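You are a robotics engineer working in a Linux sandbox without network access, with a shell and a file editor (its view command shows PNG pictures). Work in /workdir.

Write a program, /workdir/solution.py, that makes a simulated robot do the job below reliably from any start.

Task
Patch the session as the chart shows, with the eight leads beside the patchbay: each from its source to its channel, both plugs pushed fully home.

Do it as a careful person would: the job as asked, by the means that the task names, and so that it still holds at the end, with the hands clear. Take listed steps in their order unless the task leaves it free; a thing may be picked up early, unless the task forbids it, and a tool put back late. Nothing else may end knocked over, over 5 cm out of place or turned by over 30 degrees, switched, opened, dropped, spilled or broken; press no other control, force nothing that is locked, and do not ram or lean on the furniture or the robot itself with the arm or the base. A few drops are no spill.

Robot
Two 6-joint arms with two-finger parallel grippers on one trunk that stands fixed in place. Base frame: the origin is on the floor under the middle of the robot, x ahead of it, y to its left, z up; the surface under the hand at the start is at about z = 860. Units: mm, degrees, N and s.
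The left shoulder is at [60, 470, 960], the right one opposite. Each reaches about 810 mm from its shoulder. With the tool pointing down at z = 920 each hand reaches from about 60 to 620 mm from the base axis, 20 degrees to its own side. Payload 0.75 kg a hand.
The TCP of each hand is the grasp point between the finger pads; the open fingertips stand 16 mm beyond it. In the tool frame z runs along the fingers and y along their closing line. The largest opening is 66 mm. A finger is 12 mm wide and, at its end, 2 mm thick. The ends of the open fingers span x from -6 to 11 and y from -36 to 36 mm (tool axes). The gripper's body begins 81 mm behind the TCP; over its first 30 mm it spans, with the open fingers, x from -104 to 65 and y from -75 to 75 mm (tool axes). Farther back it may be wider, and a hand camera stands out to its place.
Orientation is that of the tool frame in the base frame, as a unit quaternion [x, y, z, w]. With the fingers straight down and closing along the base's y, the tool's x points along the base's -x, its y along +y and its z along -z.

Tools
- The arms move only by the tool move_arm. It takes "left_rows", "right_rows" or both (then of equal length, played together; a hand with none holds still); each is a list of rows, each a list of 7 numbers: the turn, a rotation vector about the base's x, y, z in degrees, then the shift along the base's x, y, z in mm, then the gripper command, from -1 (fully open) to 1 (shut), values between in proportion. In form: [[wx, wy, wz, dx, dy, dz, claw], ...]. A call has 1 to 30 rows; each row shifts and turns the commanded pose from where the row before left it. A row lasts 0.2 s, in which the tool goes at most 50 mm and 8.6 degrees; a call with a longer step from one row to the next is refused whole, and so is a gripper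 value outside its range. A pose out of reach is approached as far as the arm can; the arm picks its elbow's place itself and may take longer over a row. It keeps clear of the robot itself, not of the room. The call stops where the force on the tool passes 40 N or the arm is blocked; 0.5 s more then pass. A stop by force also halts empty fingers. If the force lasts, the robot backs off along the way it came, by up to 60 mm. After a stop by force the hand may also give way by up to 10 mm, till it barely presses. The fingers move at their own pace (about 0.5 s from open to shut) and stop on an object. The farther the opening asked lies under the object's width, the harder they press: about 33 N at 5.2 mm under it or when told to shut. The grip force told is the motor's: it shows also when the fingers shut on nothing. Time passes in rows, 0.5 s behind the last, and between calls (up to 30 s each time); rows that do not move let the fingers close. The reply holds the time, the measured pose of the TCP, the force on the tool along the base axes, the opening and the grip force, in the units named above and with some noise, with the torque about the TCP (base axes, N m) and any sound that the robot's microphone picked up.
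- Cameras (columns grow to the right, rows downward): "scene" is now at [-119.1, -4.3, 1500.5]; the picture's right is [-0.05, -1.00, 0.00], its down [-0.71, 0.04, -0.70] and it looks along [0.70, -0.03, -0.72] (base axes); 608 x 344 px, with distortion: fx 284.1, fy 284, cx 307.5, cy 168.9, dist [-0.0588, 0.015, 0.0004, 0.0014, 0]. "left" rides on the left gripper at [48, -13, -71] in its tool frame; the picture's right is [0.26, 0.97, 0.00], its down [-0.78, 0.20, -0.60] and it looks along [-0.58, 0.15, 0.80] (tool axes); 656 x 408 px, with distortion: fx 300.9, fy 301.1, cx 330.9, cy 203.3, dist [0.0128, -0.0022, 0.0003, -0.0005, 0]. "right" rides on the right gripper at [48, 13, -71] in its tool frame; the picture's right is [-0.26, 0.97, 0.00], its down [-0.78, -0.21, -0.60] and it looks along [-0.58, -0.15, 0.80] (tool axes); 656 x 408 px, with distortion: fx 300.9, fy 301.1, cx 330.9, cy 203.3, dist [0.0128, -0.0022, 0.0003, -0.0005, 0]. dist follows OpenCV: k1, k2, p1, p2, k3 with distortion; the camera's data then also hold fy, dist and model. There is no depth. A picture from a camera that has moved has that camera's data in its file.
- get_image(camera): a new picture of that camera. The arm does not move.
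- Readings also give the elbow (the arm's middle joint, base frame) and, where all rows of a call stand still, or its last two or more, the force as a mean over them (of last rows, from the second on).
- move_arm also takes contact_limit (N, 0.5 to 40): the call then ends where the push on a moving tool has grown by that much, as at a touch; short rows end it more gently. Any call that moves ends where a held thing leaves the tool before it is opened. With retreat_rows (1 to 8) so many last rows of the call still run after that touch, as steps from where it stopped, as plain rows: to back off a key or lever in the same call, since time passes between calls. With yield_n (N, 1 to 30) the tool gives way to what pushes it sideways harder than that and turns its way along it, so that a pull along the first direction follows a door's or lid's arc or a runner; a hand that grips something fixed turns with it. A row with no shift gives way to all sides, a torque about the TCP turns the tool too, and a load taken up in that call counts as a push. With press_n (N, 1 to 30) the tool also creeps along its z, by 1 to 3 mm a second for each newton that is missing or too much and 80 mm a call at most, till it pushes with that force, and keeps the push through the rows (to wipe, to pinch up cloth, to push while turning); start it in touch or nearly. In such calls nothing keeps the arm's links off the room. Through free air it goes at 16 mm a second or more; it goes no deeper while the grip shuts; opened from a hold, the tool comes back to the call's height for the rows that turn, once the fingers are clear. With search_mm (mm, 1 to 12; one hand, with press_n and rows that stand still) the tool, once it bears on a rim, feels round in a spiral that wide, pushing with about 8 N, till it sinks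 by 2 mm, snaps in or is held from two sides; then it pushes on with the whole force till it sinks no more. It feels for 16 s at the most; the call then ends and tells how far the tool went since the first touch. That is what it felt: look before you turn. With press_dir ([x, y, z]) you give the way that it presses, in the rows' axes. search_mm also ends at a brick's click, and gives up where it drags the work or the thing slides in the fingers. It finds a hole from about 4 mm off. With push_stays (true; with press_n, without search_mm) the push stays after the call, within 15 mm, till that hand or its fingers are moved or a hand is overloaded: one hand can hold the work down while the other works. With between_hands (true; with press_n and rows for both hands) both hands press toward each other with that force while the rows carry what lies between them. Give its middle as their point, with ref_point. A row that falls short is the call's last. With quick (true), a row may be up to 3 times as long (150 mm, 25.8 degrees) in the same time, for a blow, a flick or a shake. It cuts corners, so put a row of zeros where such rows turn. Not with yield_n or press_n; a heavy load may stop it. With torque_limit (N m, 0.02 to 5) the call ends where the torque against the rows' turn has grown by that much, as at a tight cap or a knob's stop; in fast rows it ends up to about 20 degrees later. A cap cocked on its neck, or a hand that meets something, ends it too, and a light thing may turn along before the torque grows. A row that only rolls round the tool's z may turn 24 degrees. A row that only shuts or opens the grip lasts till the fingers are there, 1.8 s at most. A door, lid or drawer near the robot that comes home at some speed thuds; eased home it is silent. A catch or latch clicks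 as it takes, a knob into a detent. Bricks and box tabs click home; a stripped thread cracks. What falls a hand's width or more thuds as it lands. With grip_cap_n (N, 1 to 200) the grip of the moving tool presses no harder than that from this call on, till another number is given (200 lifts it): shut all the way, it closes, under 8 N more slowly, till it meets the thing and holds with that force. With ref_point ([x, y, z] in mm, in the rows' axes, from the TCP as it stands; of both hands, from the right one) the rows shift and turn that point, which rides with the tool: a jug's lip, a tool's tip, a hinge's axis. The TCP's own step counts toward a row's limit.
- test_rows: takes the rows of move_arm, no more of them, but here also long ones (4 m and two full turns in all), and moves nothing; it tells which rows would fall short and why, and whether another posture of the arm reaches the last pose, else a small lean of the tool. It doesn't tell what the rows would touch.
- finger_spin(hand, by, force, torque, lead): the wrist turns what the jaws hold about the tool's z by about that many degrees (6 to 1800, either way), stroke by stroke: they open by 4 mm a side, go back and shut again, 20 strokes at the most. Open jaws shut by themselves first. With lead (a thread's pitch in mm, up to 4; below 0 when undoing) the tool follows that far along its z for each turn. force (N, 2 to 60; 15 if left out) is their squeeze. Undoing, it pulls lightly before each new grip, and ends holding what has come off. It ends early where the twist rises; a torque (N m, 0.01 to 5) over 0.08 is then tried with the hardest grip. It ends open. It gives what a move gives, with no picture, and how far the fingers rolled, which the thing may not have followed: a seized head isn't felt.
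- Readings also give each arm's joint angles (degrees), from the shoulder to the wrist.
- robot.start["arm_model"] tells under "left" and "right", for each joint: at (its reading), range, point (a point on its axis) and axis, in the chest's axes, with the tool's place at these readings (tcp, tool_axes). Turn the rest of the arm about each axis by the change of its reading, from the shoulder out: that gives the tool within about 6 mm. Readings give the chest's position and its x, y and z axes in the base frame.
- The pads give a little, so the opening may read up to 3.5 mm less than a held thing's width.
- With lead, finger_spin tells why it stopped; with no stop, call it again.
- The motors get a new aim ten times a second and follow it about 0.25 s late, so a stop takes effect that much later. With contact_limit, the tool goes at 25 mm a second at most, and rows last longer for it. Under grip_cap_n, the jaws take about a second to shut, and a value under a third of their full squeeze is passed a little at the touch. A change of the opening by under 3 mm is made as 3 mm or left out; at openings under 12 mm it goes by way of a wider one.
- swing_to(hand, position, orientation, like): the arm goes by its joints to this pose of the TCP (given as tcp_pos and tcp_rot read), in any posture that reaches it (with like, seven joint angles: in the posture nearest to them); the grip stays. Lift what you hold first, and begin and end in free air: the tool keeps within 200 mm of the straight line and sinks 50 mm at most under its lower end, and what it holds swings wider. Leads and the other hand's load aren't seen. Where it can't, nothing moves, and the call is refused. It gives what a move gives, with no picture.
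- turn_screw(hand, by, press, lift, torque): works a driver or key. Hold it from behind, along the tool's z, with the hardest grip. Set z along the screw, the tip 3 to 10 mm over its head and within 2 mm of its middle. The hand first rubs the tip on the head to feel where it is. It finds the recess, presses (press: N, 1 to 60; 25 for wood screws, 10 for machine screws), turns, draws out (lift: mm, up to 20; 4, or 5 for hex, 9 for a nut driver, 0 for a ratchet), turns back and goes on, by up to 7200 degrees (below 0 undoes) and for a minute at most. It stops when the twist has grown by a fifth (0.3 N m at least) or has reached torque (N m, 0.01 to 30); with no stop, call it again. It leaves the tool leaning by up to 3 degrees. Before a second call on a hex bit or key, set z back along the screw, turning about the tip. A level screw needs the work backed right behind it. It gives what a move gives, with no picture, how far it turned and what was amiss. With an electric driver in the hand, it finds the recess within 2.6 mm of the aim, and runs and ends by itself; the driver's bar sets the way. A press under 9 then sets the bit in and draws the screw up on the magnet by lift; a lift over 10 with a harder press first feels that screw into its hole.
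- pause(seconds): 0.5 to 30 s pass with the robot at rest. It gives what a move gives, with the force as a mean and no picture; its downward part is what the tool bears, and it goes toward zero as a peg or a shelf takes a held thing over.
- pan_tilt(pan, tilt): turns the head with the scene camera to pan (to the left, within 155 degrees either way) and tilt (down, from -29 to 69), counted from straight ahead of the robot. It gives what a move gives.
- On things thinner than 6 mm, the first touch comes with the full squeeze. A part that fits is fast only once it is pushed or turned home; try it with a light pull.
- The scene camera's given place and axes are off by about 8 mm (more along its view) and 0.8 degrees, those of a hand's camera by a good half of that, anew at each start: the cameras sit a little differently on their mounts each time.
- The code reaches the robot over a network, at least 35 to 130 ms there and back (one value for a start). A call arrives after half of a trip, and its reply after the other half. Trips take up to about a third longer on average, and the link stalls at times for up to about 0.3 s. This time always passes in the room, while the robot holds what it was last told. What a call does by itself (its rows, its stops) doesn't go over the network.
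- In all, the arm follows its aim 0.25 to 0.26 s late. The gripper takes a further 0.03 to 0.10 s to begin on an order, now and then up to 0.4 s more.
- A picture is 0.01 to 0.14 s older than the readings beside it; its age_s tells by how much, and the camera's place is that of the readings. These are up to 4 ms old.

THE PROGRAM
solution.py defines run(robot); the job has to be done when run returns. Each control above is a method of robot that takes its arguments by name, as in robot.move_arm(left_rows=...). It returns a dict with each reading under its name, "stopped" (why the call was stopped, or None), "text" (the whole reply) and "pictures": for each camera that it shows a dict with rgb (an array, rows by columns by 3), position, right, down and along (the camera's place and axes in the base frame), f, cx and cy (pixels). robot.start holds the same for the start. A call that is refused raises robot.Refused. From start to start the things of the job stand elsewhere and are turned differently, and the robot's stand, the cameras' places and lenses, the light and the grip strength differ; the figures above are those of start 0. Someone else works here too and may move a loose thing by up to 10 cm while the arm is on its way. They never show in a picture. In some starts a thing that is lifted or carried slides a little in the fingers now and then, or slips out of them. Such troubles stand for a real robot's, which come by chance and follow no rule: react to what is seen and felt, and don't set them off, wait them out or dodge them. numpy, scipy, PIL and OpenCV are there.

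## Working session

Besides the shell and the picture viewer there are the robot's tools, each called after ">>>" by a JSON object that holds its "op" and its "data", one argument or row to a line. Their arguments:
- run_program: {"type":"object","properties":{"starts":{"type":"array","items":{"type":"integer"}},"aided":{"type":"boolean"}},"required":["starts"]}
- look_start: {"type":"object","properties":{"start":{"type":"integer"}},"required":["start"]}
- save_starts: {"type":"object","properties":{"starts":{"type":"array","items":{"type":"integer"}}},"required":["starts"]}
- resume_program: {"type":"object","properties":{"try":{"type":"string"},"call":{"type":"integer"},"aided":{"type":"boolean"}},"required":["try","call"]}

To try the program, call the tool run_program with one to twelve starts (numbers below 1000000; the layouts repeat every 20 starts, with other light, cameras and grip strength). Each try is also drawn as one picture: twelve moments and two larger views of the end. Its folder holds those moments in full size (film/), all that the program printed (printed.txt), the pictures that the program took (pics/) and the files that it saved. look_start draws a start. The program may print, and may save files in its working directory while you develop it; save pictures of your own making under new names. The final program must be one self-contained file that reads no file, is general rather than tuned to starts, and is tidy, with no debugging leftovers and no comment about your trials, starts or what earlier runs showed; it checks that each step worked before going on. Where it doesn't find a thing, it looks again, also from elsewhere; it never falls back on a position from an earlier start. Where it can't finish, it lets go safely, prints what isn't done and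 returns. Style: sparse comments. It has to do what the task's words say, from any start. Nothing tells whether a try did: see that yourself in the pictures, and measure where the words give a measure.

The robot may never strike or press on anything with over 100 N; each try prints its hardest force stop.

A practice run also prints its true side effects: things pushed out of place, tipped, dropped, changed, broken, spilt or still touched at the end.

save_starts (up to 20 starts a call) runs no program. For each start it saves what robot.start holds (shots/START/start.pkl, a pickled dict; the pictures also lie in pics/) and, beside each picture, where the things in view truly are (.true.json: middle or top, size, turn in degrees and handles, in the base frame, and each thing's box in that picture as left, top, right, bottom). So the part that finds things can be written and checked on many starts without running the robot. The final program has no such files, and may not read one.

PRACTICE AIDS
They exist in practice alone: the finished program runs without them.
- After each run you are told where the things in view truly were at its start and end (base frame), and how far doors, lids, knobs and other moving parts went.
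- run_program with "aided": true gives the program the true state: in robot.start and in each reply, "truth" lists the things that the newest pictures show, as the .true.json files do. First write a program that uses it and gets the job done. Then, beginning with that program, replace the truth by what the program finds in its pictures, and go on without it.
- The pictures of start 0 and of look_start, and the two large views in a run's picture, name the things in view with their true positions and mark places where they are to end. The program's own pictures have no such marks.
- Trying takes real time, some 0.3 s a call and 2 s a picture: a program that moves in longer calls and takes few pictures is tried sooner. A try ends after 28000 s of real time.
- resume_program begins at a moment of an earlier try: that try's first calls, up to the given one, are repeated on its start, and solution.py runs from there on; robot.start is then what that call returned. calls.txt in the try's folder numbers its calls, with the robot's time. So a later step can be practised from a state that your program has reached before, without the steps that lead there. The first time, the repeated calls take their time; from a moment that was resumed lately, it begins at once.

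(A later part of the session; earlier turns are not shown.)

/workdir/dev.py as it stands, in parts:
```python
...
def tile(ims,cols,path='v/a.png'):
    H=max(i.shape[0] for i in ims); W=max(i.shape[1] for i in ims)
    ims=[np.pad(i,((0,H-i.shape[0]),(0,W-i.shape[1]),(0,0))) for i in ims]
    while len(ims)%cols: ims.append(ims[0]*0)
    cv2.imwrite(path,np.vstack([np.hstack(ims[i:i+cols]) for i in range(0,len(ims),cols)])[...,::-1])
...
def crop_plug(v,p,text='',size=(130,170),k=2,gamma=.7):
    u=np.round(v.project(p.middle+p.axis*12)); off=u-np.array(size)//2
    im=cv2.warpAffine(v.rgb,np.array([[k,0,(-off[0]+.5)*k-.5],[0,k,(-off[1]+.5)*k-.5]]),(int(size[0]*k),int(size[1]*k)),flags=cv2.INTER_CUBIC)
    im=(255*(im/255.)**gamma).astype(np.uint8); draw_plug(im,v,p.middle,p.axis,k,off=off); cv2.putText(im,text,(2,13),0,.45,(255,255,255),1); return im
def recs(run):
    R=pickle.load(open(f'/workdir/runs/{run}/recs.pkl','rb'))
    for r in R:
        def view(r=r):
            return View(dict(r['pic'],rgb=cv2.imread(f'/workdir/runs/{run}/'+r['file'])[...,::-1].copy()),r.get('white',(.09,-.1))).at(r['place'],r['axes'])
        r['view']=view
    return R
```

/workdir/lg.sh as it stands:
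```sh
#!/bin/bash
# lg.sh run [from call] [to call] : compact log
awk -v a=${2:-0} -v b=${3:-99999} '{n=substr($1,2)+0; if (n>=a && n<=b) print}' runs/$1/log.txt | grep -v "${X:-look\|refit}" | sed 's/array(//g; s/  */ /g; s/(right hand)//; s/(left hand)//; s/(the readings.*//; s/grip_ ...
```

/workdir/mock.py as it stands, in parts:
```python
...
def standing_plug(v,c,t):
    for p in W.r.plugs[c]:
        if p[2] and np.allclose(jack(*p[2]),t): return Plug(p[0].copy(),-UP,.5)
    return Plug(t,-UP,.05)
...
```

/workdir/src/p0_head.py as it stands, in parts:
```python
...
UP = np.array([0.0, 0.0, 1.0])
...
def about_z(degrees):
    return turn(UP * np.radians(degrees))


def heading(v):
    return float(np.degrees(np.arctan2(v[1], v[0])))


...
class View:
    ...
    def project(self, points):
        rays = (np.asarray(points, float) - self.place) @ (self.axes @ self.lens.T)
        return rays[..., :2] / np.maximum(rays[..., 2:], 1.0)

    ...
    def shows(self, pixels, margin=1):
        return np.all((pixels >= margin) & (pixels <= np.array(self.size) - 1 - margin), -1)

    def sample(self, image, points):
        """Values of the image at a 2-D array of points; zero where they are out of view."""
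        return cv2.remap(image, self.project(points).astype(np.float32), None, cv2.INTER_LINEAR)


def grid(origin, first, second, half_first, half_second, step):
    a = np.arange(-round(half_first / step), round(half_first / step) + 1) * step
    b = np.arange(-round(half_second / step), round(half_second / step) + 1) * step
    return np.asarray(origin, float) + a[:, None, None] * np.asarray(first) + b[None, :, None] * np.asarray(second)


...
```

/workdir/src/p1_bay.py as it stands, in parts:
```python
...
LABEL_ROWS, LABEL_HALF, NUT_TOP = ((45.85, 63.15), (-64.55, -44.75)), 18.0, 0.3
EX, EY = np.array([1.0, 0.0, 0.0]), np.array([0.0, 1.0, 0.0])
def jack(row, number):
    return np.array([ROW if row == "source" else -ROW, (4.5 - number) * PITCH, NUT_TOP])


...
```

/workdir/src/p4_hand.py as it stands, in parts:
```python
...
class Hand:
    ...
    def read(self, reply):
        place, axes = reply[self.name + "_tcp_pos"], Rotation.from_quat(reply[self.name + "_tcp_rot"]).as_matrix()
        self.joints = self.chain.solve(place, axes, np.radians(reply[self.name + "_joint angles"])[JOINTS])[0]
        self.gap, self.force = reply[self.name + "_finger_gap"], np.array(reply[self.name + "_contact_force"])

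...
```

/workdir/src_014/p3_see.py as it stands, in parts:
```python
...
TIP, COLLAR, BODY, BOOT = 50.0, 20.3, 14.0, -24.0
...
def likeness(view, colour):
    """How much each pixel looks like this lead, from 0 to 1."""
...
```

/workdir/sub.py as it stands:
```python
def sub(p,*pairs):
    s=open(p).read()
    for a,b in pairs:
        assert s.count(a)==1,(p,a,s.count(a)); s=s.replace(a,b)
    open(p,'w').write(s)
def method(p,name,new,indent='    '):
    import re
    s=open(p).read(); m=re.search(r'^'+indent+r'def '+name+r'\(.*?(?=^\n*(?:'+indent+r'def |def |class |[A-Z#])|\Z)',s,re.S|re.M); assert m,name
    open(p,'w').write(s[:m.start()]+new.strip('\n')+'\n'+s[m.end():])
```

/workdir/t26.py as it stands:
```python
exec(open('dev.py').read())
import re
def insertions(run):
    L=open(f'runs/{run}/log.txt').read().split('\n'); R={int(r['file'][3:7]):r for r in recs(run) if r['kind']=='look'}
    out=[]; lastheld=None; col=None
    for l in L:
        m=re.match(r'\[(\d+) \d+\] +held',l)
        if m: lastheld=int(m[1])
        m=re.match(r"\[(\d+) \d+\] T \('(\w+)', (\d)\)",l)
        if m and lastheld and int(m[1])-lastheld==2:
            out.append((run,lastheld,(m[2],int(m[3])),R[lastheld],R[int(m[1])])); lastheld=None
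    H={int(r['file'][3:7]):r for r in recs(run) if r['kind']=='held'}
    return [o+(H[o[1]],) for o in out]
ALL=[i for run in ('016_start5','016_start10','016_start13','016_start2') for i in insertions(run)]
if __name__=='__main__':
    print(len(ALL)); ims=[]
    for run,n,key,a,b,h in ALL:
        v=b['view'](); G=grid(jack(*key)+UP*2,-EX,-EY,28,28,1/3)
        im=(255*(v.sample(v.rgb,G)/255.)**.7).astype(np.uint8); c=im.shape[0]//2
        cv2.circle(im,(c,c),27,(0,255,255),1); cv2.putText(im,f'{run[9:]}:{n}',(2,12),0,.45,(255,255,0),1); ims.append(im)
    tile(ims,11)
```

View /workdir/v/a.png

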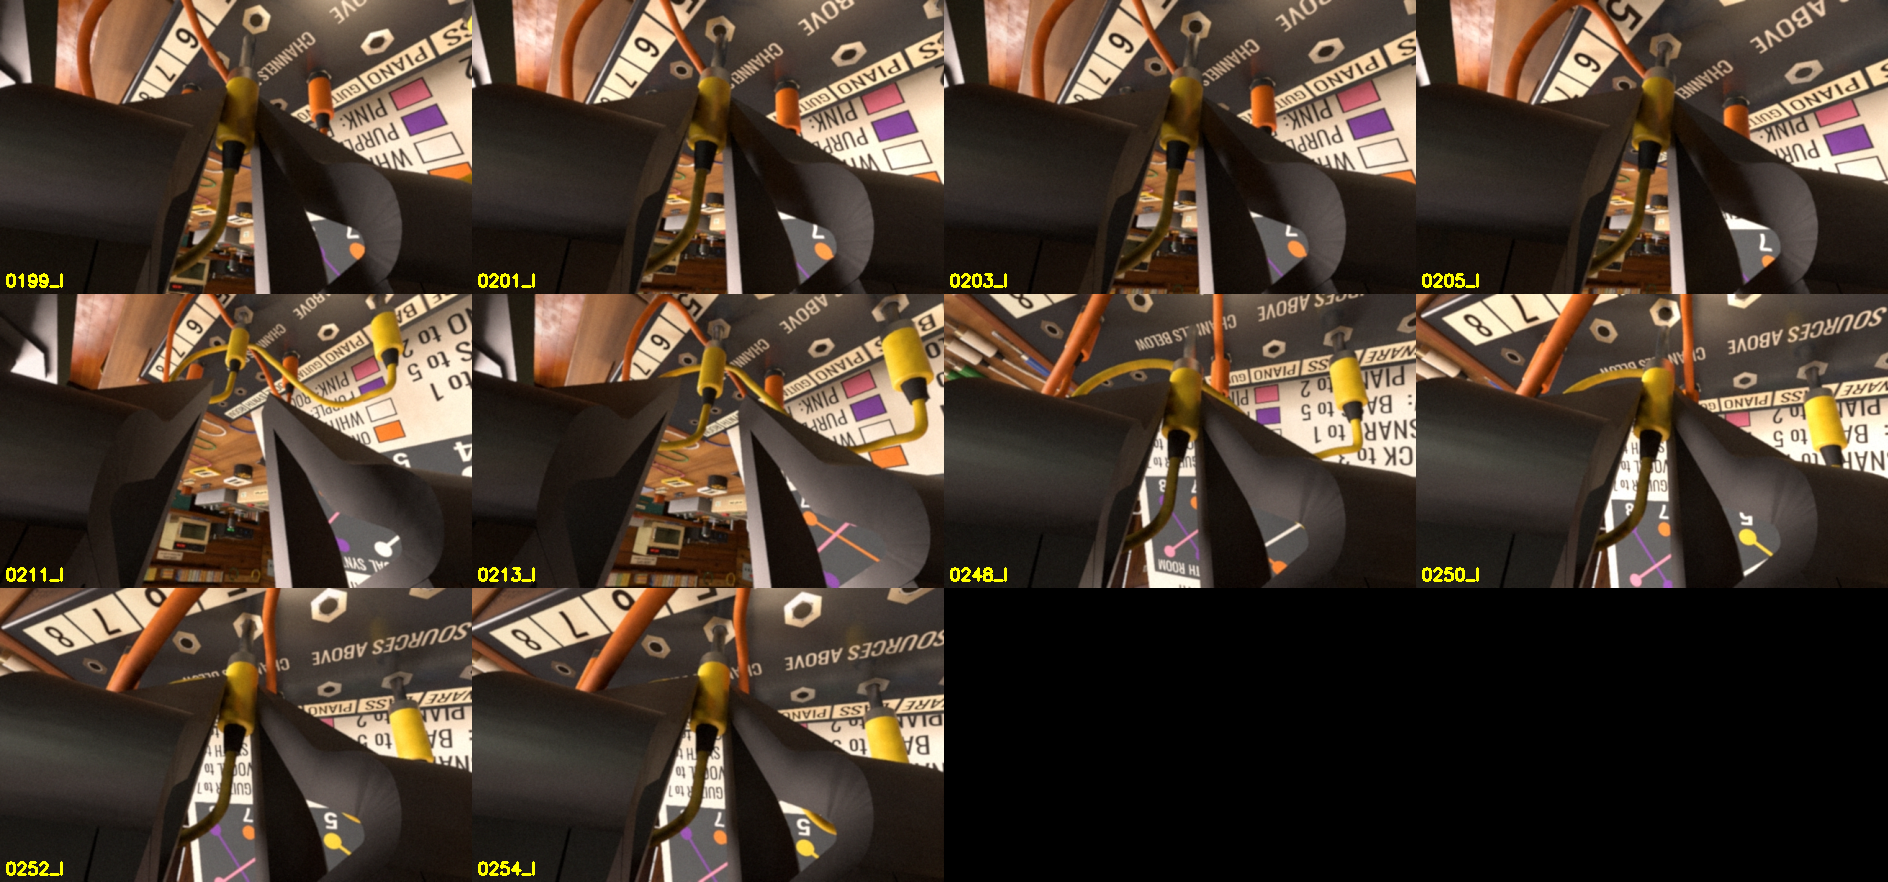

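```bash
cd /workdir && cat >> src/p3_see.py <<'E'


def cord_beside(view, socket, colours):
    """A cord that lies on the panel close to a jack: how clearly it shows, the way to it and its distance."""
    best = (0.0, EX, 0.0)
    for colour in colours:
        like = likeness(view, colour)
        for way in (about_z(angle) @ EX for angle in range(0, 180, 12)):
            points = grid(socket + UP * 2, way, np.cross(UP, way), 15, 12, 0.5)
            radius, along = np.linalg.norm((points - socket)[..., :2], axis=2), np.abs(np.arange(-24, 25)) / 2
            counts = view.shows(view.project(points)) & (radius > 8.3 if colour == "white" else along <= 8)
            across = (view.sample(like, points) * counts).sum(1) / np.maximum(counts.sum(1), 12)
            ridge = np.convolve(across, np.ones(5) / 5, "same")[10:-10] - np.maximum(across[:-20], across[20:])
            offset = (np.argmax(ridge) - 20) / 2
            if ridge.max() > best[0]:
                best = (float(ridge.max()), way * (1 if offset >= 0 else -1), abs(offset))
    return best
E
cat > t27.py <<'E'
exec(open('t26.py').read().split("if __name__")[0])
for run,n,key,a,b,h in ALL:
    cols=set(a['seated'].values())|{h['colour']}
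    t=time.time(); o=[cord_beside(r['view'](),jack(*key),cols) for r in (a,b)]
    if max(x[0] for x in o)>0.15: print(run[9:],n,key,h['colour'],[(round(x[0],2),round(heading(x[1])),x[2]) for x in o],round(time.time()-t,2))
E
python3 t27.py
```

```text
5 208 ('source', 5) orange [(0.16, -132, np.float64(10.0)), (0.0, 96, np.float64(0.0))] 0.12
5 301 ('source', 3) yellow [(0.0, 96, np.float64(1.0)), (0.16, -168, np.float64(10.0))] 0.17
5 574 ('channel', 6) blue [(0.94, 12, np.float64(4.5)), (0.76, 0, np.float64(3.5))] 0.27
5 619 ('source', 2) blue [(0.94, -180, np.float64(5.5)), (0.55, -180, np.float64(3.0))] 0.27
5 671 ('source', 6) white [(0.17, -168, np.float64(7.5)), (0.18, 144, np.float64(1.0))] 0.29
5 740 ('channel', 4) white [(0.81, -132, np.float64(3.5)), (0.84, -144, np.float64(2.5))] 0.3
5 812 ('source', 4) green [(0.27, -120, np.float64(7.0)), (0.41, -132, np.float64(2.0))] 0.34
5 842 ('channel', 2) green [(1.0, 96, np.float64(10.0)), (0.27, -60, np.float64(3.5))] 0.34
5 893 ('source', 8) pink [(0.12, 156, np.float64(1.5)), (0.2, 156, np.float64(1.0))] 0.37
5 922 ('channel', 6) pink [(0.86, 36, np.float64(7.0)), (0.49, 36, np.float64(7.5))] 0.37
10 346 ('source', 6) white [(0.14, -24, np.float64(0.5)), (0.23, -48, np.float64(2.0))] 0.15
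10 429 ('channel', 7) green [(0.23, 144, np.float64(1.0)), (0.09, -24, np.float64(1.5))] 0.2
10 456 ('source', 4) green [(0.34, -120, np.float64(8.0)), (0.31, 108, np.float64(2.0))] 0.2
10 484 ('channel', 2) green [(0.63, -36, np.float64(5.5)), (0.89, 12, np.float64(6.5))] 0.19
10 665 ('source', 5) orange [(0.32, -132, np.float64(8.0)), (0.54, -132, np.float64(7.5))] 0.23
10 694 ('channel', 7) orange [(0.2, 120, np.float64(9.0)), (0.38, 36, np.float64(1.0))] 0.25
10 813 ('channel', 6) pink [(0.12, 156, np.float64(10.0)), (0.39, 60, np.float64(1.0))] 0.3
10 873 ('source', 3) yellow [(0.98, 60, np.float64(10.0)), (0.34, 60, np.float64(6.5))] 0.34
10 900 ('channel', 5) yellow [(0.26, 168, np.float64(8.0)), (0.37, -180, np.float64(5.5))] 0.33
13 248 ('channel', 5) yellow [(0.11, 72, np.float64(10.0)), (0.71, 84, np.float64(10.0))] 0.13
```

```bash
cd /workdir && python3 - <<'E'
exec(open('sub.py').read())
method('src/p3_see.py','cord_beside','''
def cord_beside(view, socket, colours):
    """A cord that lies on the panel close to a jack: how clearly it shows, the way to it and its distance.

    One that hangs in the air looks too wide to count."""
    best = (0.0, EX, 0.0)
    for colour in colours:
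        like = likeness(view, colour)
        for way in (about_z(angle) @ EX for angle in range(0, 180, 10)):
            points = grid(socket + UP * 2, way, np.cross(UP, way), 13, 12, 0.5)
            radius, along = np.linalg.norm((points - socket)[..., :2], axis=2), np.abs(np.arange(-24, 25)) / 2
            counts = view.shows(view.project(points)) & (radius > 9 if colour == "white" else along <= 6)
            across = (view.sample(like, points) * counts).sum(1) / np.maximum(counts.sum(1), 10)
            flanks = np.maximum(np.maximum(across[:-16], across[16:]), across[1:-15] + across[15:-1] - 0.5)
            ridge = np.convolve(across, np.ones(5) / 5, "same")[8:-8] - flanks
            offset = (np.argmax(ridge) - 18) / 2
            if ridge.max() > best[0]:
                best = (float(ridge.max()), way * (1 if offset >= 0 else -1), abs(offset))
    return best
''',indent='')
E
python3 t27.py
```

```text
5 574 ('channel', 6) blue [(0.94, 10, np.float64(4.0)), (0.76, 0, np.float64(4.0))] 0.27
5 619 ('source', 2) blue [(0.94, -180, np.float64(6.0)), (0.11, -140, np.float64(3.5))] 0.27
5 740 ('channel', 4) white [(0.22, -170, np.float64(6.0)), (0.16, -110, np.float64(3.5))] 0.28
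5 812 ('source', 4) green [(0.18, -120, np.float64(6.5)), (0.34, -130, np.float64(2.5))] 0.31
5 842 ('channel', 2) green [(0.51, 100, np.float64(9.0)), (0.19, -60, np.float64(4.0))] 0.32
5 922 ('channel', 6) pink [(0.84, 30, np.float64(7.5)), (0.49, 40, np.float64(8.0))] 0.36
10 346 ('source', 6) white [(0.14, -30, np.float64(0.5)), (0.19, 110, np.float64(2.0))] 0.14
10 373 ('channel', 4) white [(0.16, 140, np.float64(2.0)), (0.07, -40, np.float64(2.0))] 0.14
10 429 ('channel', 7) green [(0.25, 140, np.float64(1.5)), (0.06, -170, np.float64(4.0))] 0.19
10 456 ('source', 4) green [(0.34, -130, np.float64(8.5)), (0.32, 110, np.float64(2.0))] 0.18
10 484 ('channel', 2) green [(0.55, 20, np.float64(7.0)), (0.83, 10, np.float64(5.5))] 0.18
10 665 ('source', 5) orange [(0.09, -80, np.float64(4.0)), (0.52, -130, np.float64(9.0))] 0.22
10 694 ('channel', 7) orange [(0.17, 120, np.float64(9.0)), (0.38, 40, np.float64(0.5))] 0.22
10 813 ('channel', 6) pink [(0.02, 90, np.float64(0.5)), (0.29, 70, np.float64(1.0))] 0.27
10 873 ('source', 3) yellow [(0.2, -70, np.float64(3.5)), (0.22, -80, np.float64(1.5))] 0.33
10 900 ('channel', 5) yellow [(0.17, 160, np.float64(8.5)), (0.31, 40, np.float64(1.5))] 0.33
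```

```bash
cd /workdir && X="refit\|tight" W=150 ./lg.sh 016_start2 88 124
```

```text
[88 128] mv r 1 [281.2 130.2 949.9] F [ 3.2 10. 8.5] gap 11.6 32.9 
[89 129] mv r 1 [281.6 129.9 950. ] F [-1.3 -5.8 -0.8] gap 23.6 0.1 
[90 130] mv r 2 [272.2 114.6 979. ] F [ 6. 16.9 1.2] gap 23.6 0.1 
[91 133] mv r 7 {contact_limit: 7} [ 255.8 85.5 1036.3] F [ 5.2 14.7 1.4] gap 23.6 0.1 
[92 133] look r [-54.7 8.7 126.4] marks (19, 4) reach 11.0 moved [-0. -0. 0.4]
[92 133] standing blue (C, 3) [-0.5 -0.6 11.3] [0.6 1.2] q 0.49 ([287.0, 131.0, 927.0], 0)
[92 133] == point blue {c6: bl12, c3: bl11}
[93 134] mv r 2 [ 249.7 76.7 1058.4] F [-1.1 -5.6 -6. ] gap 23.6 0.2 
[94 137] mv r 8 [ 246.9 -276.8 1091.1] F [3. 5.8 4.6] gap 23.6 0.0 
[95 139] mv l 11 [275. 153.3 996.5] F [ 0. -0.3 6.1] gap 28.0 0.1 
[96 139] look l [-45.5 71.9 90.2] marks (36, 5) reach 16.0 moved [3.1 1.1 1.5]
[96 139] standing blue (C, 3) [ 0.9 0.5 10.6] [-2.5 -2.4] q 0.21 ([287.0, 131.0, 927.0], 1)
[97 141] mv l 4 [283.8 137.8 958. ] F [ 0.6 -1.6 5.7] gap 28.0 0.0 
[98 142] mv l 1 [291.3 138.3 948.7] F [ 0.2 -1.7 4.5] gap 28.0 0.1 
[99 148] mv l 1 [291.3 138.3 948.1] F [-0.4 -2.1 3.4] gap 12.8 33.0 
[99 148] picked at [ 5.4 -0.2 8.6]
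[100 148] mv l 2 [290.7 137.7 985.8] F [-1.2 0.9 -6.9] gap 12.4 32.7 
[101 150] mv l 3 [289.5 202.4 993.1] F [ 3.1 -13.5 3.6] gap 13.2 32.9 
[102 150] look l [-32.1 121.5 87.2] marks (24, 5) reach 10.0 moved [0.8 0. 0.2]
[102 150] held [ 1.6 -0. 23.6] angle 31.91 side 0.72 q 0.34 tip [-25.5 118.8 15.7] [([-38, 123, 61], 3), ([-34, -53, 20], 2)]
[103 151] mv l 2 [278.4 209.3 993.6] F [ 5.5 -20.7 2.1] gap 13.2 33.3 
[104 151] look l [-44.4 127.5 88. ] marks (33, 2) reach 7.0 moved [ 0. -0.3 -0.1]
[104 151] T (C, 1) tip [ -3.5 -10.8 17. ] lean [ 0.3 -1.4] ([277.0, 200.0, 971.0], 7)
[105 153] mv l 2 [280.7 211.4 981.2] F [ 2.1 -20.6 4.8] gap 13.6 32.7 
[106 153] look l [-42.5 129. 74.9] marks (30, 4) reach 5.0 moved [ 0. -0.3 0.1]
[106 153] T (C, 1) tip [-1. -7. 3.8] lean [0.7 0.2] ([279.0, 202.0, 958.0], 6)
[107 154] mv l 1 [279.2 214.4 983. ] F [ 0.2 -24.5 -0.6] gap 13.2 33.3 
[108 154] look l [-44.1 128.5 76.7] marks (28, 6) reach 5.0 moved [-0. -3.6 -0.2]
[108 154] T (C, 1) tip [-3. -7.4 5.6] lean [0.4 0.4] ([278.0, 206.0, 960.0], 6)
[109 155] mv l 1 [284.9 223. 981.3] F [ 1.7 -22.9 1.5] gap 13.2 32.9 
[110 155] look jogged (26, 5)
[110 155] look l [-39.4 126.9 75.2] marks (26, 5) reach 16.0 moved [ -1.2 -12.4 -0.2]
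[110 155] T (C, 1) tip [ 1.4 -8.3 4. ] lean [0. 0.7] ([283.0, 214.0, 958.0], 6)
[111 156] mv l 1 [282.1 228. 980.5] F [ -0.7 -24.8 1.6] gap 13.2 32.9 
[112 156] look l [-42.1 128.1 74.2] marks (26, 8) reach 5.0 moved [-0.9 -6.1 -0.1]
[112 156] T (C, 1) tip [-1.1 -7.9 3. ] lean [0.3 0.2] ([282.0, 222.0, 957.0], 6)
[113 157] mv l 1 [284. 237.9 981.3] F [ 1.8 -22.4 1.8] gap 13.2 33.4 
[114 157] look jogged (27, 6)
[114 157] look l [-42.2 126.8 74.9] marks (27, 6) reach 16.0 moved [ -0.8 -12.1 -0.1]
[114 157] T (C, 1) tip [-1.4 -7.9 3.7] lean [0.1 1.1] ([283.0, 230.0, 958.0], 5)
[115 159] mv l 1 [287.4 247.6 979.3] F [ 1. -23.4 2.9] gap 13.2 33.2 
[116 159] look jogged (28, 5)
[116 159] look l [-40.5 126.6 73.4] marks (28, 5) reach 16.0 moved [ -1.6 -11.8 -0.1]
[116 159] T (C, 1) tip [ 0.8 -8.2 2.3] lean [0.5 1.1] ([287.0, 240.0, 956.0], 6)
[117 160] mv l 1 [284.6 250.9 982.2] F [ -1. -27.9 3.2] gap 13.6 33.2 
[118 160] look l [-43.9 128.8 76.5] marks (29, 5) reach 5.0 moved [ 0. -0.9 -0.2]
[118 160] T (C, 1) tip [-3. -7.3 5.3] lean [0.2 0.2] ([283.0, 242.0, 959.0], 6)
[119 161] mv l 1 [289.6 261.6 978.7] F [ 0.1 -23.7 2.1] gap 13.6 33.0 
[120 161] look jogged (26, 6)
[120 161] look l [-40.8 127.1 73. ] marks (26, 6) reach 16.0 moved [ -1.3 -15. -0.2]
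[120 161] T (C, 1) tip [ 0.2 -7.6 1.8] lean [0.2 1.1] ([288.0, 253.0, 956.0], 6)
[121 162] mv l 1 [290.5 268.9 980.2] F [ 0.5 -23.7 2.4] gap 13.6 33.7 
[121 162] TROUBLE the plug doesnt enter
[122 163] mv l 1 {cap: 200} [290.8 269.8 979.8] F [ 0.6 -23.9 1.9] gap 13.6 32.7 
[123 164] mv l 2 [289.3 270.1 992.2] F [ -1.4 -18.8 -6.2] gap 13.6 32.6 
[124 164] bay [306.5 131.9 910. ] -6.0 0.81 0.46
```

```bash
cd /workdir && cat > t28.py <<'E'
exec(open('dev.py').read())
ims=[]
for run,col,key,ns in (('014_start0','blue',('channel',1),(154,156,158,160,162)),('014_start7','red',('source',1),(43,45,47)),('014_start7','red',('channel',3),(73,75,77)),('014_start7','orange',('source',5),(231,233,235)),('014_start7','orange',('channel',7),(255,257,259)),('014_start7','yellow',('source',3),(285,287,289))):
    R={int(r['file'][3:7]):r for r in recs(run) if r['kind']=='look'}
    for n in ns:
        if n not in R: continue
        v=R[n]['view'](); t=time.time(); p=standing_plug(v,col,jack(*key))
        T=[t['centre'][2] for t in R[n]['truth'] if t['name']==col+' patch plug']
        print(run,n,round(p.middle[2]-NUT_TOP-COLLAR,1),round(p.quality,2),T,round(time.time()-t,2)); ims.append(crop_plug(v,p,str(n)))
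tile(ims,7)
E
python3 t28.py
```

```text
014_start0 154 12.2 0.35 [929.0, 930.0] 0.14
014_start0 156 7.3 0.36 [929.0, 925.0] 0.14
014_start0 158 2.1 0.32 [929.0, 919.0] 0.14
014_start0 160 0.2 0.33 [929.0, 918.0] 0.16
014_start0 162 -1.5 0.36 [929.0, 916.0] 0.16
014_start7 43 12.9 0.39 [868.0, 930.0] 0.16
014_start7 45 3.1 0.33 [868.0, 920.0] 0.15
014_start7 47 -1.1 0.35 [868.0, 916.0] 0.15
014_start7 73 19.6 0.45 [937.0, 916.0] 0.16
014_start7 75 11.2 0.47 [929.0, 916.0] 0.15
014_start7 77 -0.6 0.35 [916.0, 916.0] 0.15
014_start7 231 12.5 0.48 [931.0, 930.0] 0.16
014_start7 233 4.4 0.36 [922.0, 930.0] 0.15
014_start7 235 -1.2 0.42 [916.0, 930.0] 0.14
014_start7 255 12.3 0.57 [916.0, 930.0] 0.14
014_start7 257 5.6 0.47 [916.0, 923.0] 0.14
014_start7 259 -1.3 0.48 [916.0, 916.0] 0.14
014_start7 285 15.3 0.38 [880.0, 932.0] 0.14
014_start7 287 9.1 0.29 [880.0, 926.0] 0.14
014_start7 289 -1.7 0.2 [881.0, 916.0] 0.14
```

View /workdir/v/a.png

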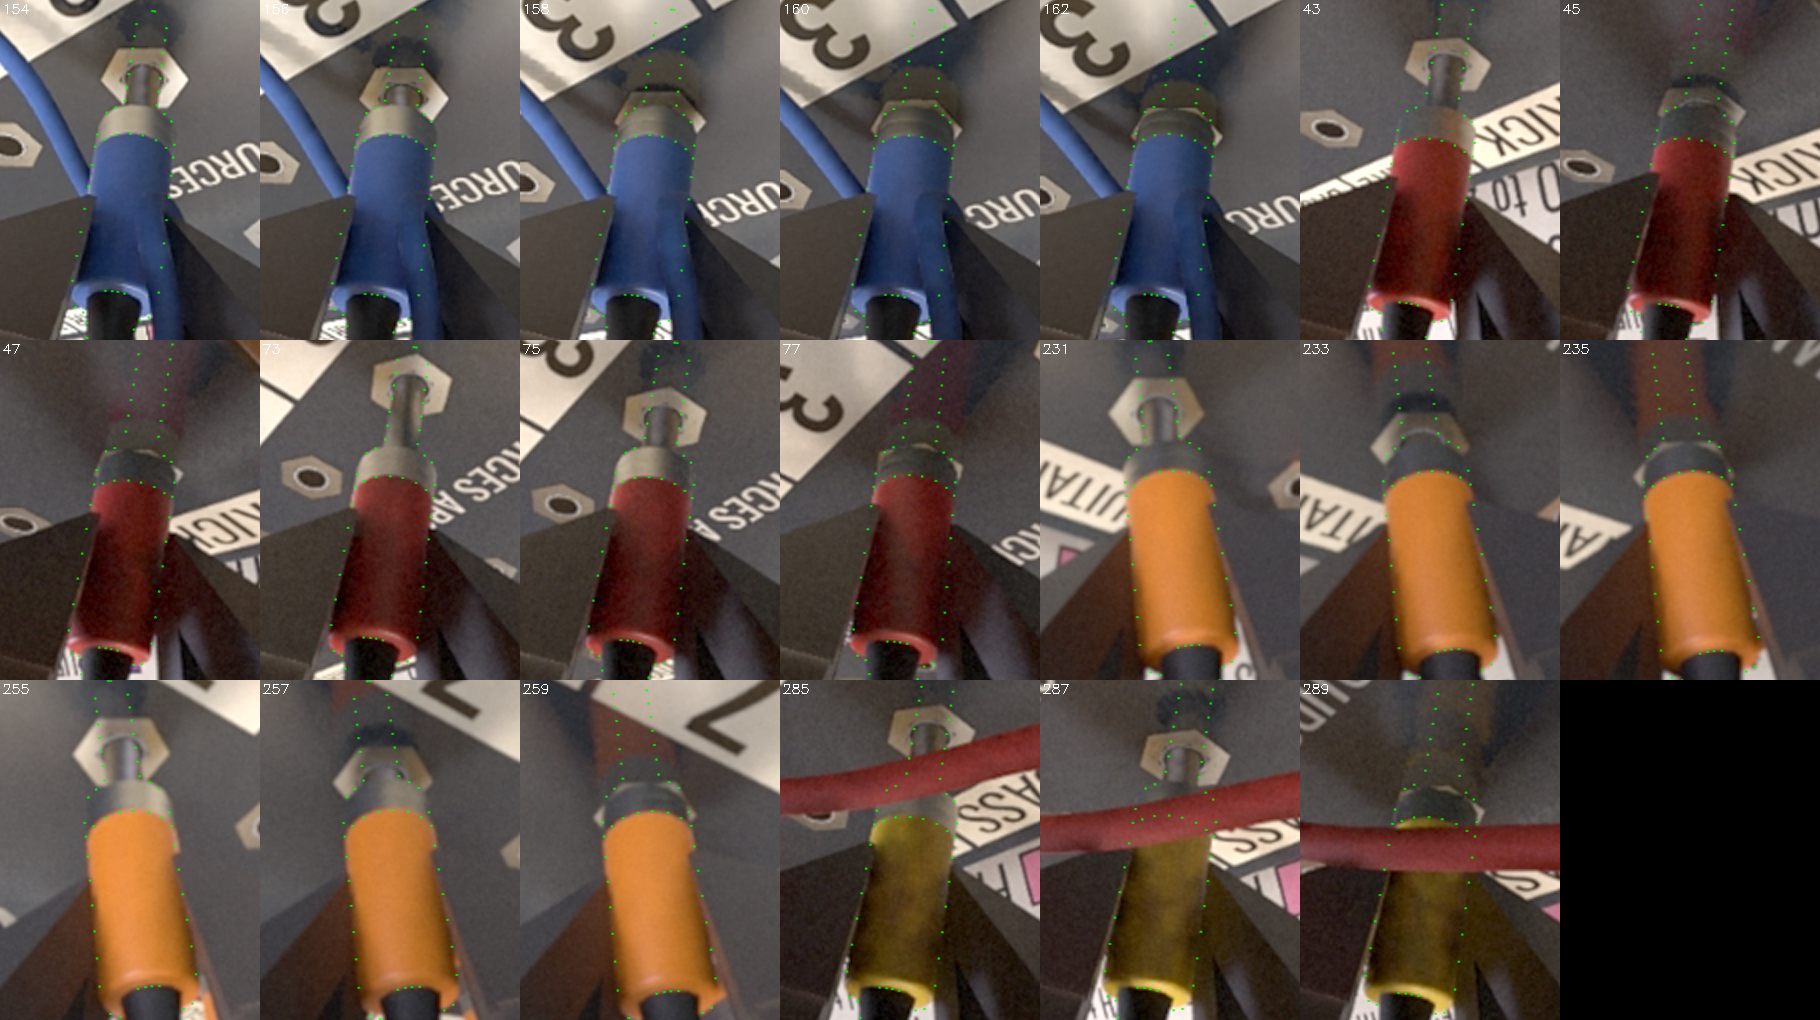

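```bash
cd /workdir && for s in 5 10 13; do grep -v "look\|refit\|tight" runs/016_start$s/log.txt | grep -B2 -A1 " felt" | sed 's/array(//g; s/  */ /g' | awk '/ mv /{z=$0; sub(/\] F.*/,"",z); n=split(z,a," "); zz=a[n]; f=$0; sub(/.*F \[ ?/,"",f); sub(/\].*/,"",f); if (afterfelt) {printf "dz %.1f F[%s] | push %s before F[%s] %s\n", zz-pz, f, push, pf, st; afterfelt=0} pz=zz; pf=f; st=($0 ~ /force|block/)?"STOP":""} /pushed/{p=$0; sub(/^[^]]*\][^]]*\] /,"",p); split(p,b," "); push=b[1]} /felt/{afterfelt=1}'; done | sort -k2 -n -r | head -20
```

```text
dz 12.4 F[-8.4 11.3 -15.5] | push 36 before F[3.9 -2.3 39.8] 
dz 1.6 F[2.5 -3.1 -1.2] | push 16 before F[15.1 -15.5 15.4] 
dz 0.9 F[-4.7 8.6 0.2] | push 33 before F[0. -0.8 35.9] 
dz 0.8 F[7.3 -8.7 3.7] | push -1 before F[-8. 11.1 12.9] 
dz 0.8 F[7. -10.9 0.7] | push 27 before F[5.6 -11.2 27. ] 
dz 0.8 F[2. -5.5 0.9] | push 15 before F[-7.3 4.3 25.8] 
dz 0.7 F[8.7 -8.3 -0.8] | push 20 before F[11. -13.1 18.6] 
dz 0.6 F[6.1 -2.7 5.8] | push 26 before F[-1.1 -3.7 29.5] 
dz 0.6 F[5.2 -9. 1.1] | push 17 before F[2.6 -5. 28.3] 
dz 0.6 F[0.8 -0.3 4.4] | push 32 before F[4.8 1.6 33.3] 
dz 0.5 F[1.8 -1.7 0.3] | push 15 before F[0. 4.4 27. ] 
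dz 0.4 F[6.9 -17.5 3.6] | push 16 before F[4.6 -10.5 17.6] 
dz 0.4 F[6.4 -8.6 -0.4] | push 18 before F[5.3 -7.5 22.7] 
dz 0.4 F[-1.1 0.5 -0.2] | push 19 before F[5. -8.9 18.6] 
dz 0.3 F[3.3 -8.4 -0.4] | push 17 before F[5.5 -7.6 13.3] 
dz 0.3 F[-1.7 -1. -0.6] | push 23 before F[2.8 5.1 26.9] 
dz 0.2 F[3. 3.8 7.1] | push 28 before F[5.9 3.6 33.9] 
dz 0.2 F[1.6 2.4 8.1] | push 31 before F[-1.3 -5.4 36.4] 
dz 0.2 F[-7.8 -7.8 3. ] | push 13 before F[-9.3 -13.1 22.8] 
dz 0.2 F[-3.6 3.2 2.6] | push 12 before F[2.2 -3.5 19.6] 
```

```bash
cd /workdir && X="refit\|tight" W=170 ./lg.sh 016_start13 505 533 | tail -32;  X="look\|refit\|tight" W=170 ./lg.sh 016_start13 414 434
```

```text
[510 700] mv l 1 [300.4 15.2 981.3] F [ 5.9 -11.9 0.8] gap 28.2 0.1 
[511 701] mv l 1 [299.7 16.1 981.1] F [ 6.2 -12.3 1.6] gap 6.5 32.7 
[511 701] closed at [-0.6 -0.5 4.1] gap 6.5
[512 702] mv l 2 [299.9 17.8 965.1] F [ 1.8 -5.1 14.4] gap 6.2 32.8 snap 
[513 702] look l [ 30.5 132.6 57.2] marks (4, 22) reach 16.0 moved [0.3 0.2 0.1]
[513 702] pushed [-0.5 0.5 3.3] 12 [0. 0. 0.] False
[513 702] felt 3.27 True [ 1.8 -5.1 14.4]
[514 703] mv l 1 [300.4 16.8 964.9] F [ 2.7 -8. 7.7] gap 6.2 32.8 
[515 704] mv l 1 [300. 18.5 961.9] F [ 1.6 -5.4 3.4] gap 24.2 0.1 
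[516 705] mv l 1 [289.7 24.3 976.1] F [ 0.9 -2.3 -3.8] gap 24.2 0.1 
[517 708] mv l 7 {contact_limit: 7} [ 270.4 36.1 1037.8] F [-0.2 0.5 -6.7] gap 24.2 0.1 
[518 708] look l [ 5.3 156.7 130.4] marks (14, 20) reach 9.0 moved [-0. 0.9 0.9]
[518 708] standing red (S, 1) [ 0.1 -0.7 -0.5] [-1.4 -0. ] q 0.41 ([298.0, 13.0, 916.0], 0)
[518 708] == point red {c7: or0, s5: or0, s3: ye0, c5: ye0, s1: re0, c3: re0}
[519 708] bay [ 300.6 -128.5 910. ] 12.0 0.72 0.72
[520 712] mv l 9 [ 197.8 369.8 1028.7] F [ 4.3 -4.9 2.6] gap 66.0 0.1 
[522 714] mv l 2 [ 162.1 331.3 1013.3] F [ 1.3 -0.7 4.7] gap 66.0 0.0 
[524 715] mv l 3 [ 262.6 353.5 1014. ] F [-6.3 2.4 -2.9] gap 66.0 0.1 
[526 717] mv l 4 [ 183.7 212.9 1015.7] F [-3. 7.7 -4.2] gap 66.0 0.0 
[527 717] look l [-42.3 346.1 105.2] marks (7, 6) reach 10.0 moved [ 0.1 -0.4 -1.6]
[528 720] mv l 5 [ 284.3 232.7 1017.4] F [-6.9 7.4 -3.9] gap 66.0 0.0 
[529 720] look l [ 61.4 344.5 105.9] marks (10, 2) reach 10.0 moved [-0.1 -1. -1.6]
[529 720] plugs purple [([241., 448., -43.]), -177, 0, 0.53)]
[529 720] TROUBLE no plug of the lead can be gripped
[530 720] bay [ 300.6 -128.5 910. ] 12.0 0.72 0.73
[530 720] == point purple {c7: or0, s5: or0, s3: ye0, c5: ye0, s1: re0, c3: re0}
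[531 723] mv l 5 [ 445.7 360.2 1018.9] F [-11.9 4.3 -4.8] gap 66.0 0.1 
[532 723] plugs purple [([238., 483., -43.]), -177, 0, 0.64), ([239., 447., -43.]), -177, 0, 0.63)]
[532 723] TROUBLE no plug of the lead can be gripped
[533 723] bay [ 300.6 -128.5 910. ] 12.0 0.72 0.73
[533 723] == point purple {c7: or0, s5: or0, s3: ye0, c5: ye0, s1: re0, c3: re0}
[533 723] TROUBLE no plug of the lead can be gripped
[414 538] plugs red [([ 62., 199., -43.]), 104, 0, 0.62)]
[414 538] grasp 12.98 12.21 30 [108. 20.5]
[415 541] mv l 8 [347.3 96.7 925.3] F [ 1. -1.5 4.5] gap 66.0 0.1 
[416 541] plugs red [([ 62., 198., -43.]), 103, 0, 0.6)]
[416 541] grasp 12.98 12.3 30 [108. 20.5]
[417 544] mv l 7 [365. 71.5 891. ] F [-7. 9.1 0.4] gap 30.1 0.0 
[418 545] mv l 2 [369.5 67.5 879.7] F [-7. 8.7 5.5] gap 30.1 0.1 
[419 546] mv l 1 [371.1 66.7 878.5] F [-4.4 6.8 1.6] gap 12.1 33.0 
[419 546] picked at [ 5.3 -2. 12.8]
[420 548] mv l 3 [358.5 71.7 930.5] F [ 4.2 -8.9 -16.7] gap 11.8 33.1 
[421 548] held [ 6.3 0.3 13.5] angle 113.82 side 2.32 q 0.27 tip [ 42.2 255.4 14.6] [([22, 133, 25], 1), ([48, 216, 14], 104)]
[421 548] == point red {c7: or0, s5: or0, s3: ye0, c5: ye0, s1: re17}
[421 548] route [((S, 1), (S, 1)), ((C, 3), (C, 3))]
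[421 548] pivot 3.68 13.71 20 [-58.2 169.3 -23. ] 20.0
[422 554] mv l 26 [283.9 89.8 992.7] F [-3.1 11.3 -2.6] gap 11.8 33.0 
[423 559] mv l 18 {cap: 10} [265. 63.7 947.2] F [ 5.7 -11.8 0.4] gap 12.4 11.4 
[424 560] mv l 5 {cap: 200} [268.4 75.5 990.9] F [-0.7 0.5 -5.9] gap 11.8 33.2 
[425 560] held [ 6.7 0.1 12.5] angle 26.9 side 0.27 q 0.01 tip [-48.9 183.1 26.4] [([-15, 153, 24], 1), ([-46, 202, 78], 135)]
[426 563] mv l 4 [ 270.8 76.1 1004.8] F [-0.7 2.9 -5.5] gap 11.8 33.2 
[427 563] held [ 1.7 -0. 19. ] angle -40.27 side 1.28 q 0.15 tip [-40.6 241.6 40. ] [([-15, 153, 24], 1), ([-39, 202, 91], 135)]
[428 566] mv l 7 [ 268.7 75. 1017.3] F [-2.5 2.2 -5. ] gap 11.8 33.2 
[429 566] held [ 2. 0.2 18.4] angle -39.97 side 0.42 q 0.05 tip [-20. 232.6 52.2] [([-15, 153, 24], 1), ([-51, 204, 104], 136)]
[430 568] mv l 4 [ 270.5 75.2 1026.5] F [-1. 2.4 -6. ] gap 11.8 33.2 
[431 573] mv l 21 [298. 102.4 921.6] F [ 0.9 -1.3 4.1] gap 11.8 32.7 
[432 574] mv l 1 {cap: 200} [298.9 103.1 918.8] F [-1.3 1.9 2.4] gap 23.9 0.0 
[433 575] mv l 2 [302.2 97.9 975.7] F [-1.4 0.8 -4.9] gap 23.9 0.0 
[433 575] TROUBLE the plug cant be seen in the fingers
[434 576] mv l 2 [ 304.7 93.5 1000. ] F [-8.4 13.1 -3.9] gap 23.9 0.1 
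```

```bash
cd /workdir && X="look\|refit" W=190 ./lg.sh 016_start2 54 63; X="look\|refit" W=190 ./lg.sh 016_start13 76 84; grep -h " pop" runs/01[3456]*/log.txt | cut -c1-120 | head; grep -ho "gap [0-9.]* [0-9.]* .*" runs/016*/log.txt | sed 's/gap [0-9.]* [0-9.]* *//' | sort | uniq -c | sort -rn | head | cut -c1-200
```

```text
[54 79] mv r 7 [ 317.6 -124.7 893.7] F [-3.6 -7.6 0.1] gap 22.4 0.1 
[55 80] mv r 2 [ 320.4 -121.6 888.3] F [ -7.9 -14.6 15.7] gap 20.8 0.0 
[56 81] mv r 1 [ 322.2 -118.3 886.2] F [-3.6 -6.7 5.3] gap 10.0 33.3 
[56 81] picked at [ 8.2 -3.6 17.4]
[57 82] mv r 3 [ 316.6 -130.1 948.4] F [-0.6 0.8 -6.4] gap 10.0 32.3 
[58 82] held [ 7.2 0.1 21. ] angle 100.55 side -0.78 q 0.41 tip [ -38.9 -199.7 18.2] [([5, -201, 21], 90), ([-22, -60, 20], 0)]
[58 82] == point blue {c6: bl12}
[58 82] route [((C, 6), (S, 2)), ((C, 3), (C, 1))]
[58 82] pivot 1.62 18.36 30 [ -0.7 -168.4 -33.5] 20.0
[59 87] mv r 20 [ 300.1 -143.3 918.5] F [1.9 1.9 3.1] gap 10.0 33.1 
[60 89] mv r 11 {cap: 10} [ 302.1 -126.8 924.2] F [-5.1 -9.3 -0.9] gap 0.0 0.1 stopped in row 5 : the held thing left the tool; the commanded pose is now the measured one 
[60 89] TROUBLE the arm was stopped
[61 90] mv r 1 {cap: 200} [ 302.1 -127. 924.4] F [-1.3 -3.6 -0.5] gap 26.0 0.1 
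[62 92] mv r 3 [ 302.8 -108.5 989.5] F [-0.5 -0.4 -4.5] gap 26.0 0.0 
[63 92] bay [305.5 72.4 910. ] -2.0 0.76 0.78
[63 92] == point blue {c6: bl12}
[76 111] mv l 1 [ 330.5 -108.1 958.5] F [ 2.2 -4.1 3. ] gap 11.8 32.3 
[77 112] mv l 1 [ 330.3 -108.1 958.3] F [ 3. -6.3 3.1] gap 23.6 0.1 
[78 113] mv l 2 [ 324. -101. 979.7] F [ 9.2 -19. 2.7] gap 23.9 0.2 
[79 116] mv l 6 {contact_limit: 7} [ 312.2 -74. 1026.8] F [ 9.8 -19.8 1.5] gap 23.6 0.2 
[80 116] standing orange (C, 5) [-0.7 -1.1 18.7] [1.3 1.8] q 0.28 ([329.0, -115.0, 936.0], 2)
[80 116] == point orange {c3: or19, c5: or19}
[81 118] mv l 2 [ 315.8 -59. 1048.2] F [ -1.3 15.9 -13.8] gap 23.2 0.1 
[82 119] mv l 8 [ 317.6 -11.1 1028.1] F [-2.9 6.9 -3.8] gap 23.9 0.0 stopped in row 4 : the force on the tool passed its limit at 40 N 
[82 119] TROUBLE the arm was stopped
[83 119] bay [ 366.4 -101.6 910. ] -2.0 0.76 0.77
[83 119] == point orange {c3: or19, c5: or19}
[84 120] mv l 2 [ 309.5 -9.8 1050.5] F [-3.3 6.6 -6. ] gap 23.9 0.0 
[193 235] mv l 2  [307.2 173.5 972.1] F [-0.9 -1.4 -5.1] gap 13.7 32.8  pop 
[349 462] mv l 2  [336.5 -88.1 970.8] F [-0.8 -0.4 -4.6] gap 11.8 32.7  pop 
   1809 
     32 snap 
      8 stopped in row 2 (left hand): the force on the tool changed by as much as was asked; the commanded pose now lies on the row's line, as far along as the tool got  
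      4 stopped in row 7 (left hand): the force on the tool changed by as much as was asked; the commanded pose now lies on the row's line, as far along as the tool got  
      4 stopped in row 3 (left hand): the force on the tool changed by as much as was asked; the commanded pose now lies on the row's line, as far along as the tool got  
      3 stopped in row 4 (left hand): the force on the tool passed its limit at 40 N (the readings are from after the stop); the commanded pose is now the measured one  
      3 stopped in row 2 (right hand): the force on the tool passed its limit at 40 N (the readings are from after the stop); the commanded pose is now the measured one  
      2 stopped in row 2 (left hand): the force on the tool passed its limit at 40 N (the readings are from after the stop); the commanded pose is now the measured one  
      1 stopped in row 6 (left hand): the force on the tool changed by as much as was asked; the commanded pose now lies on the row's line, as far along as the tool got  
      1 stopped in row 5 (right hand): the held thing left the tool; the commanded pose is now the measured one  
```

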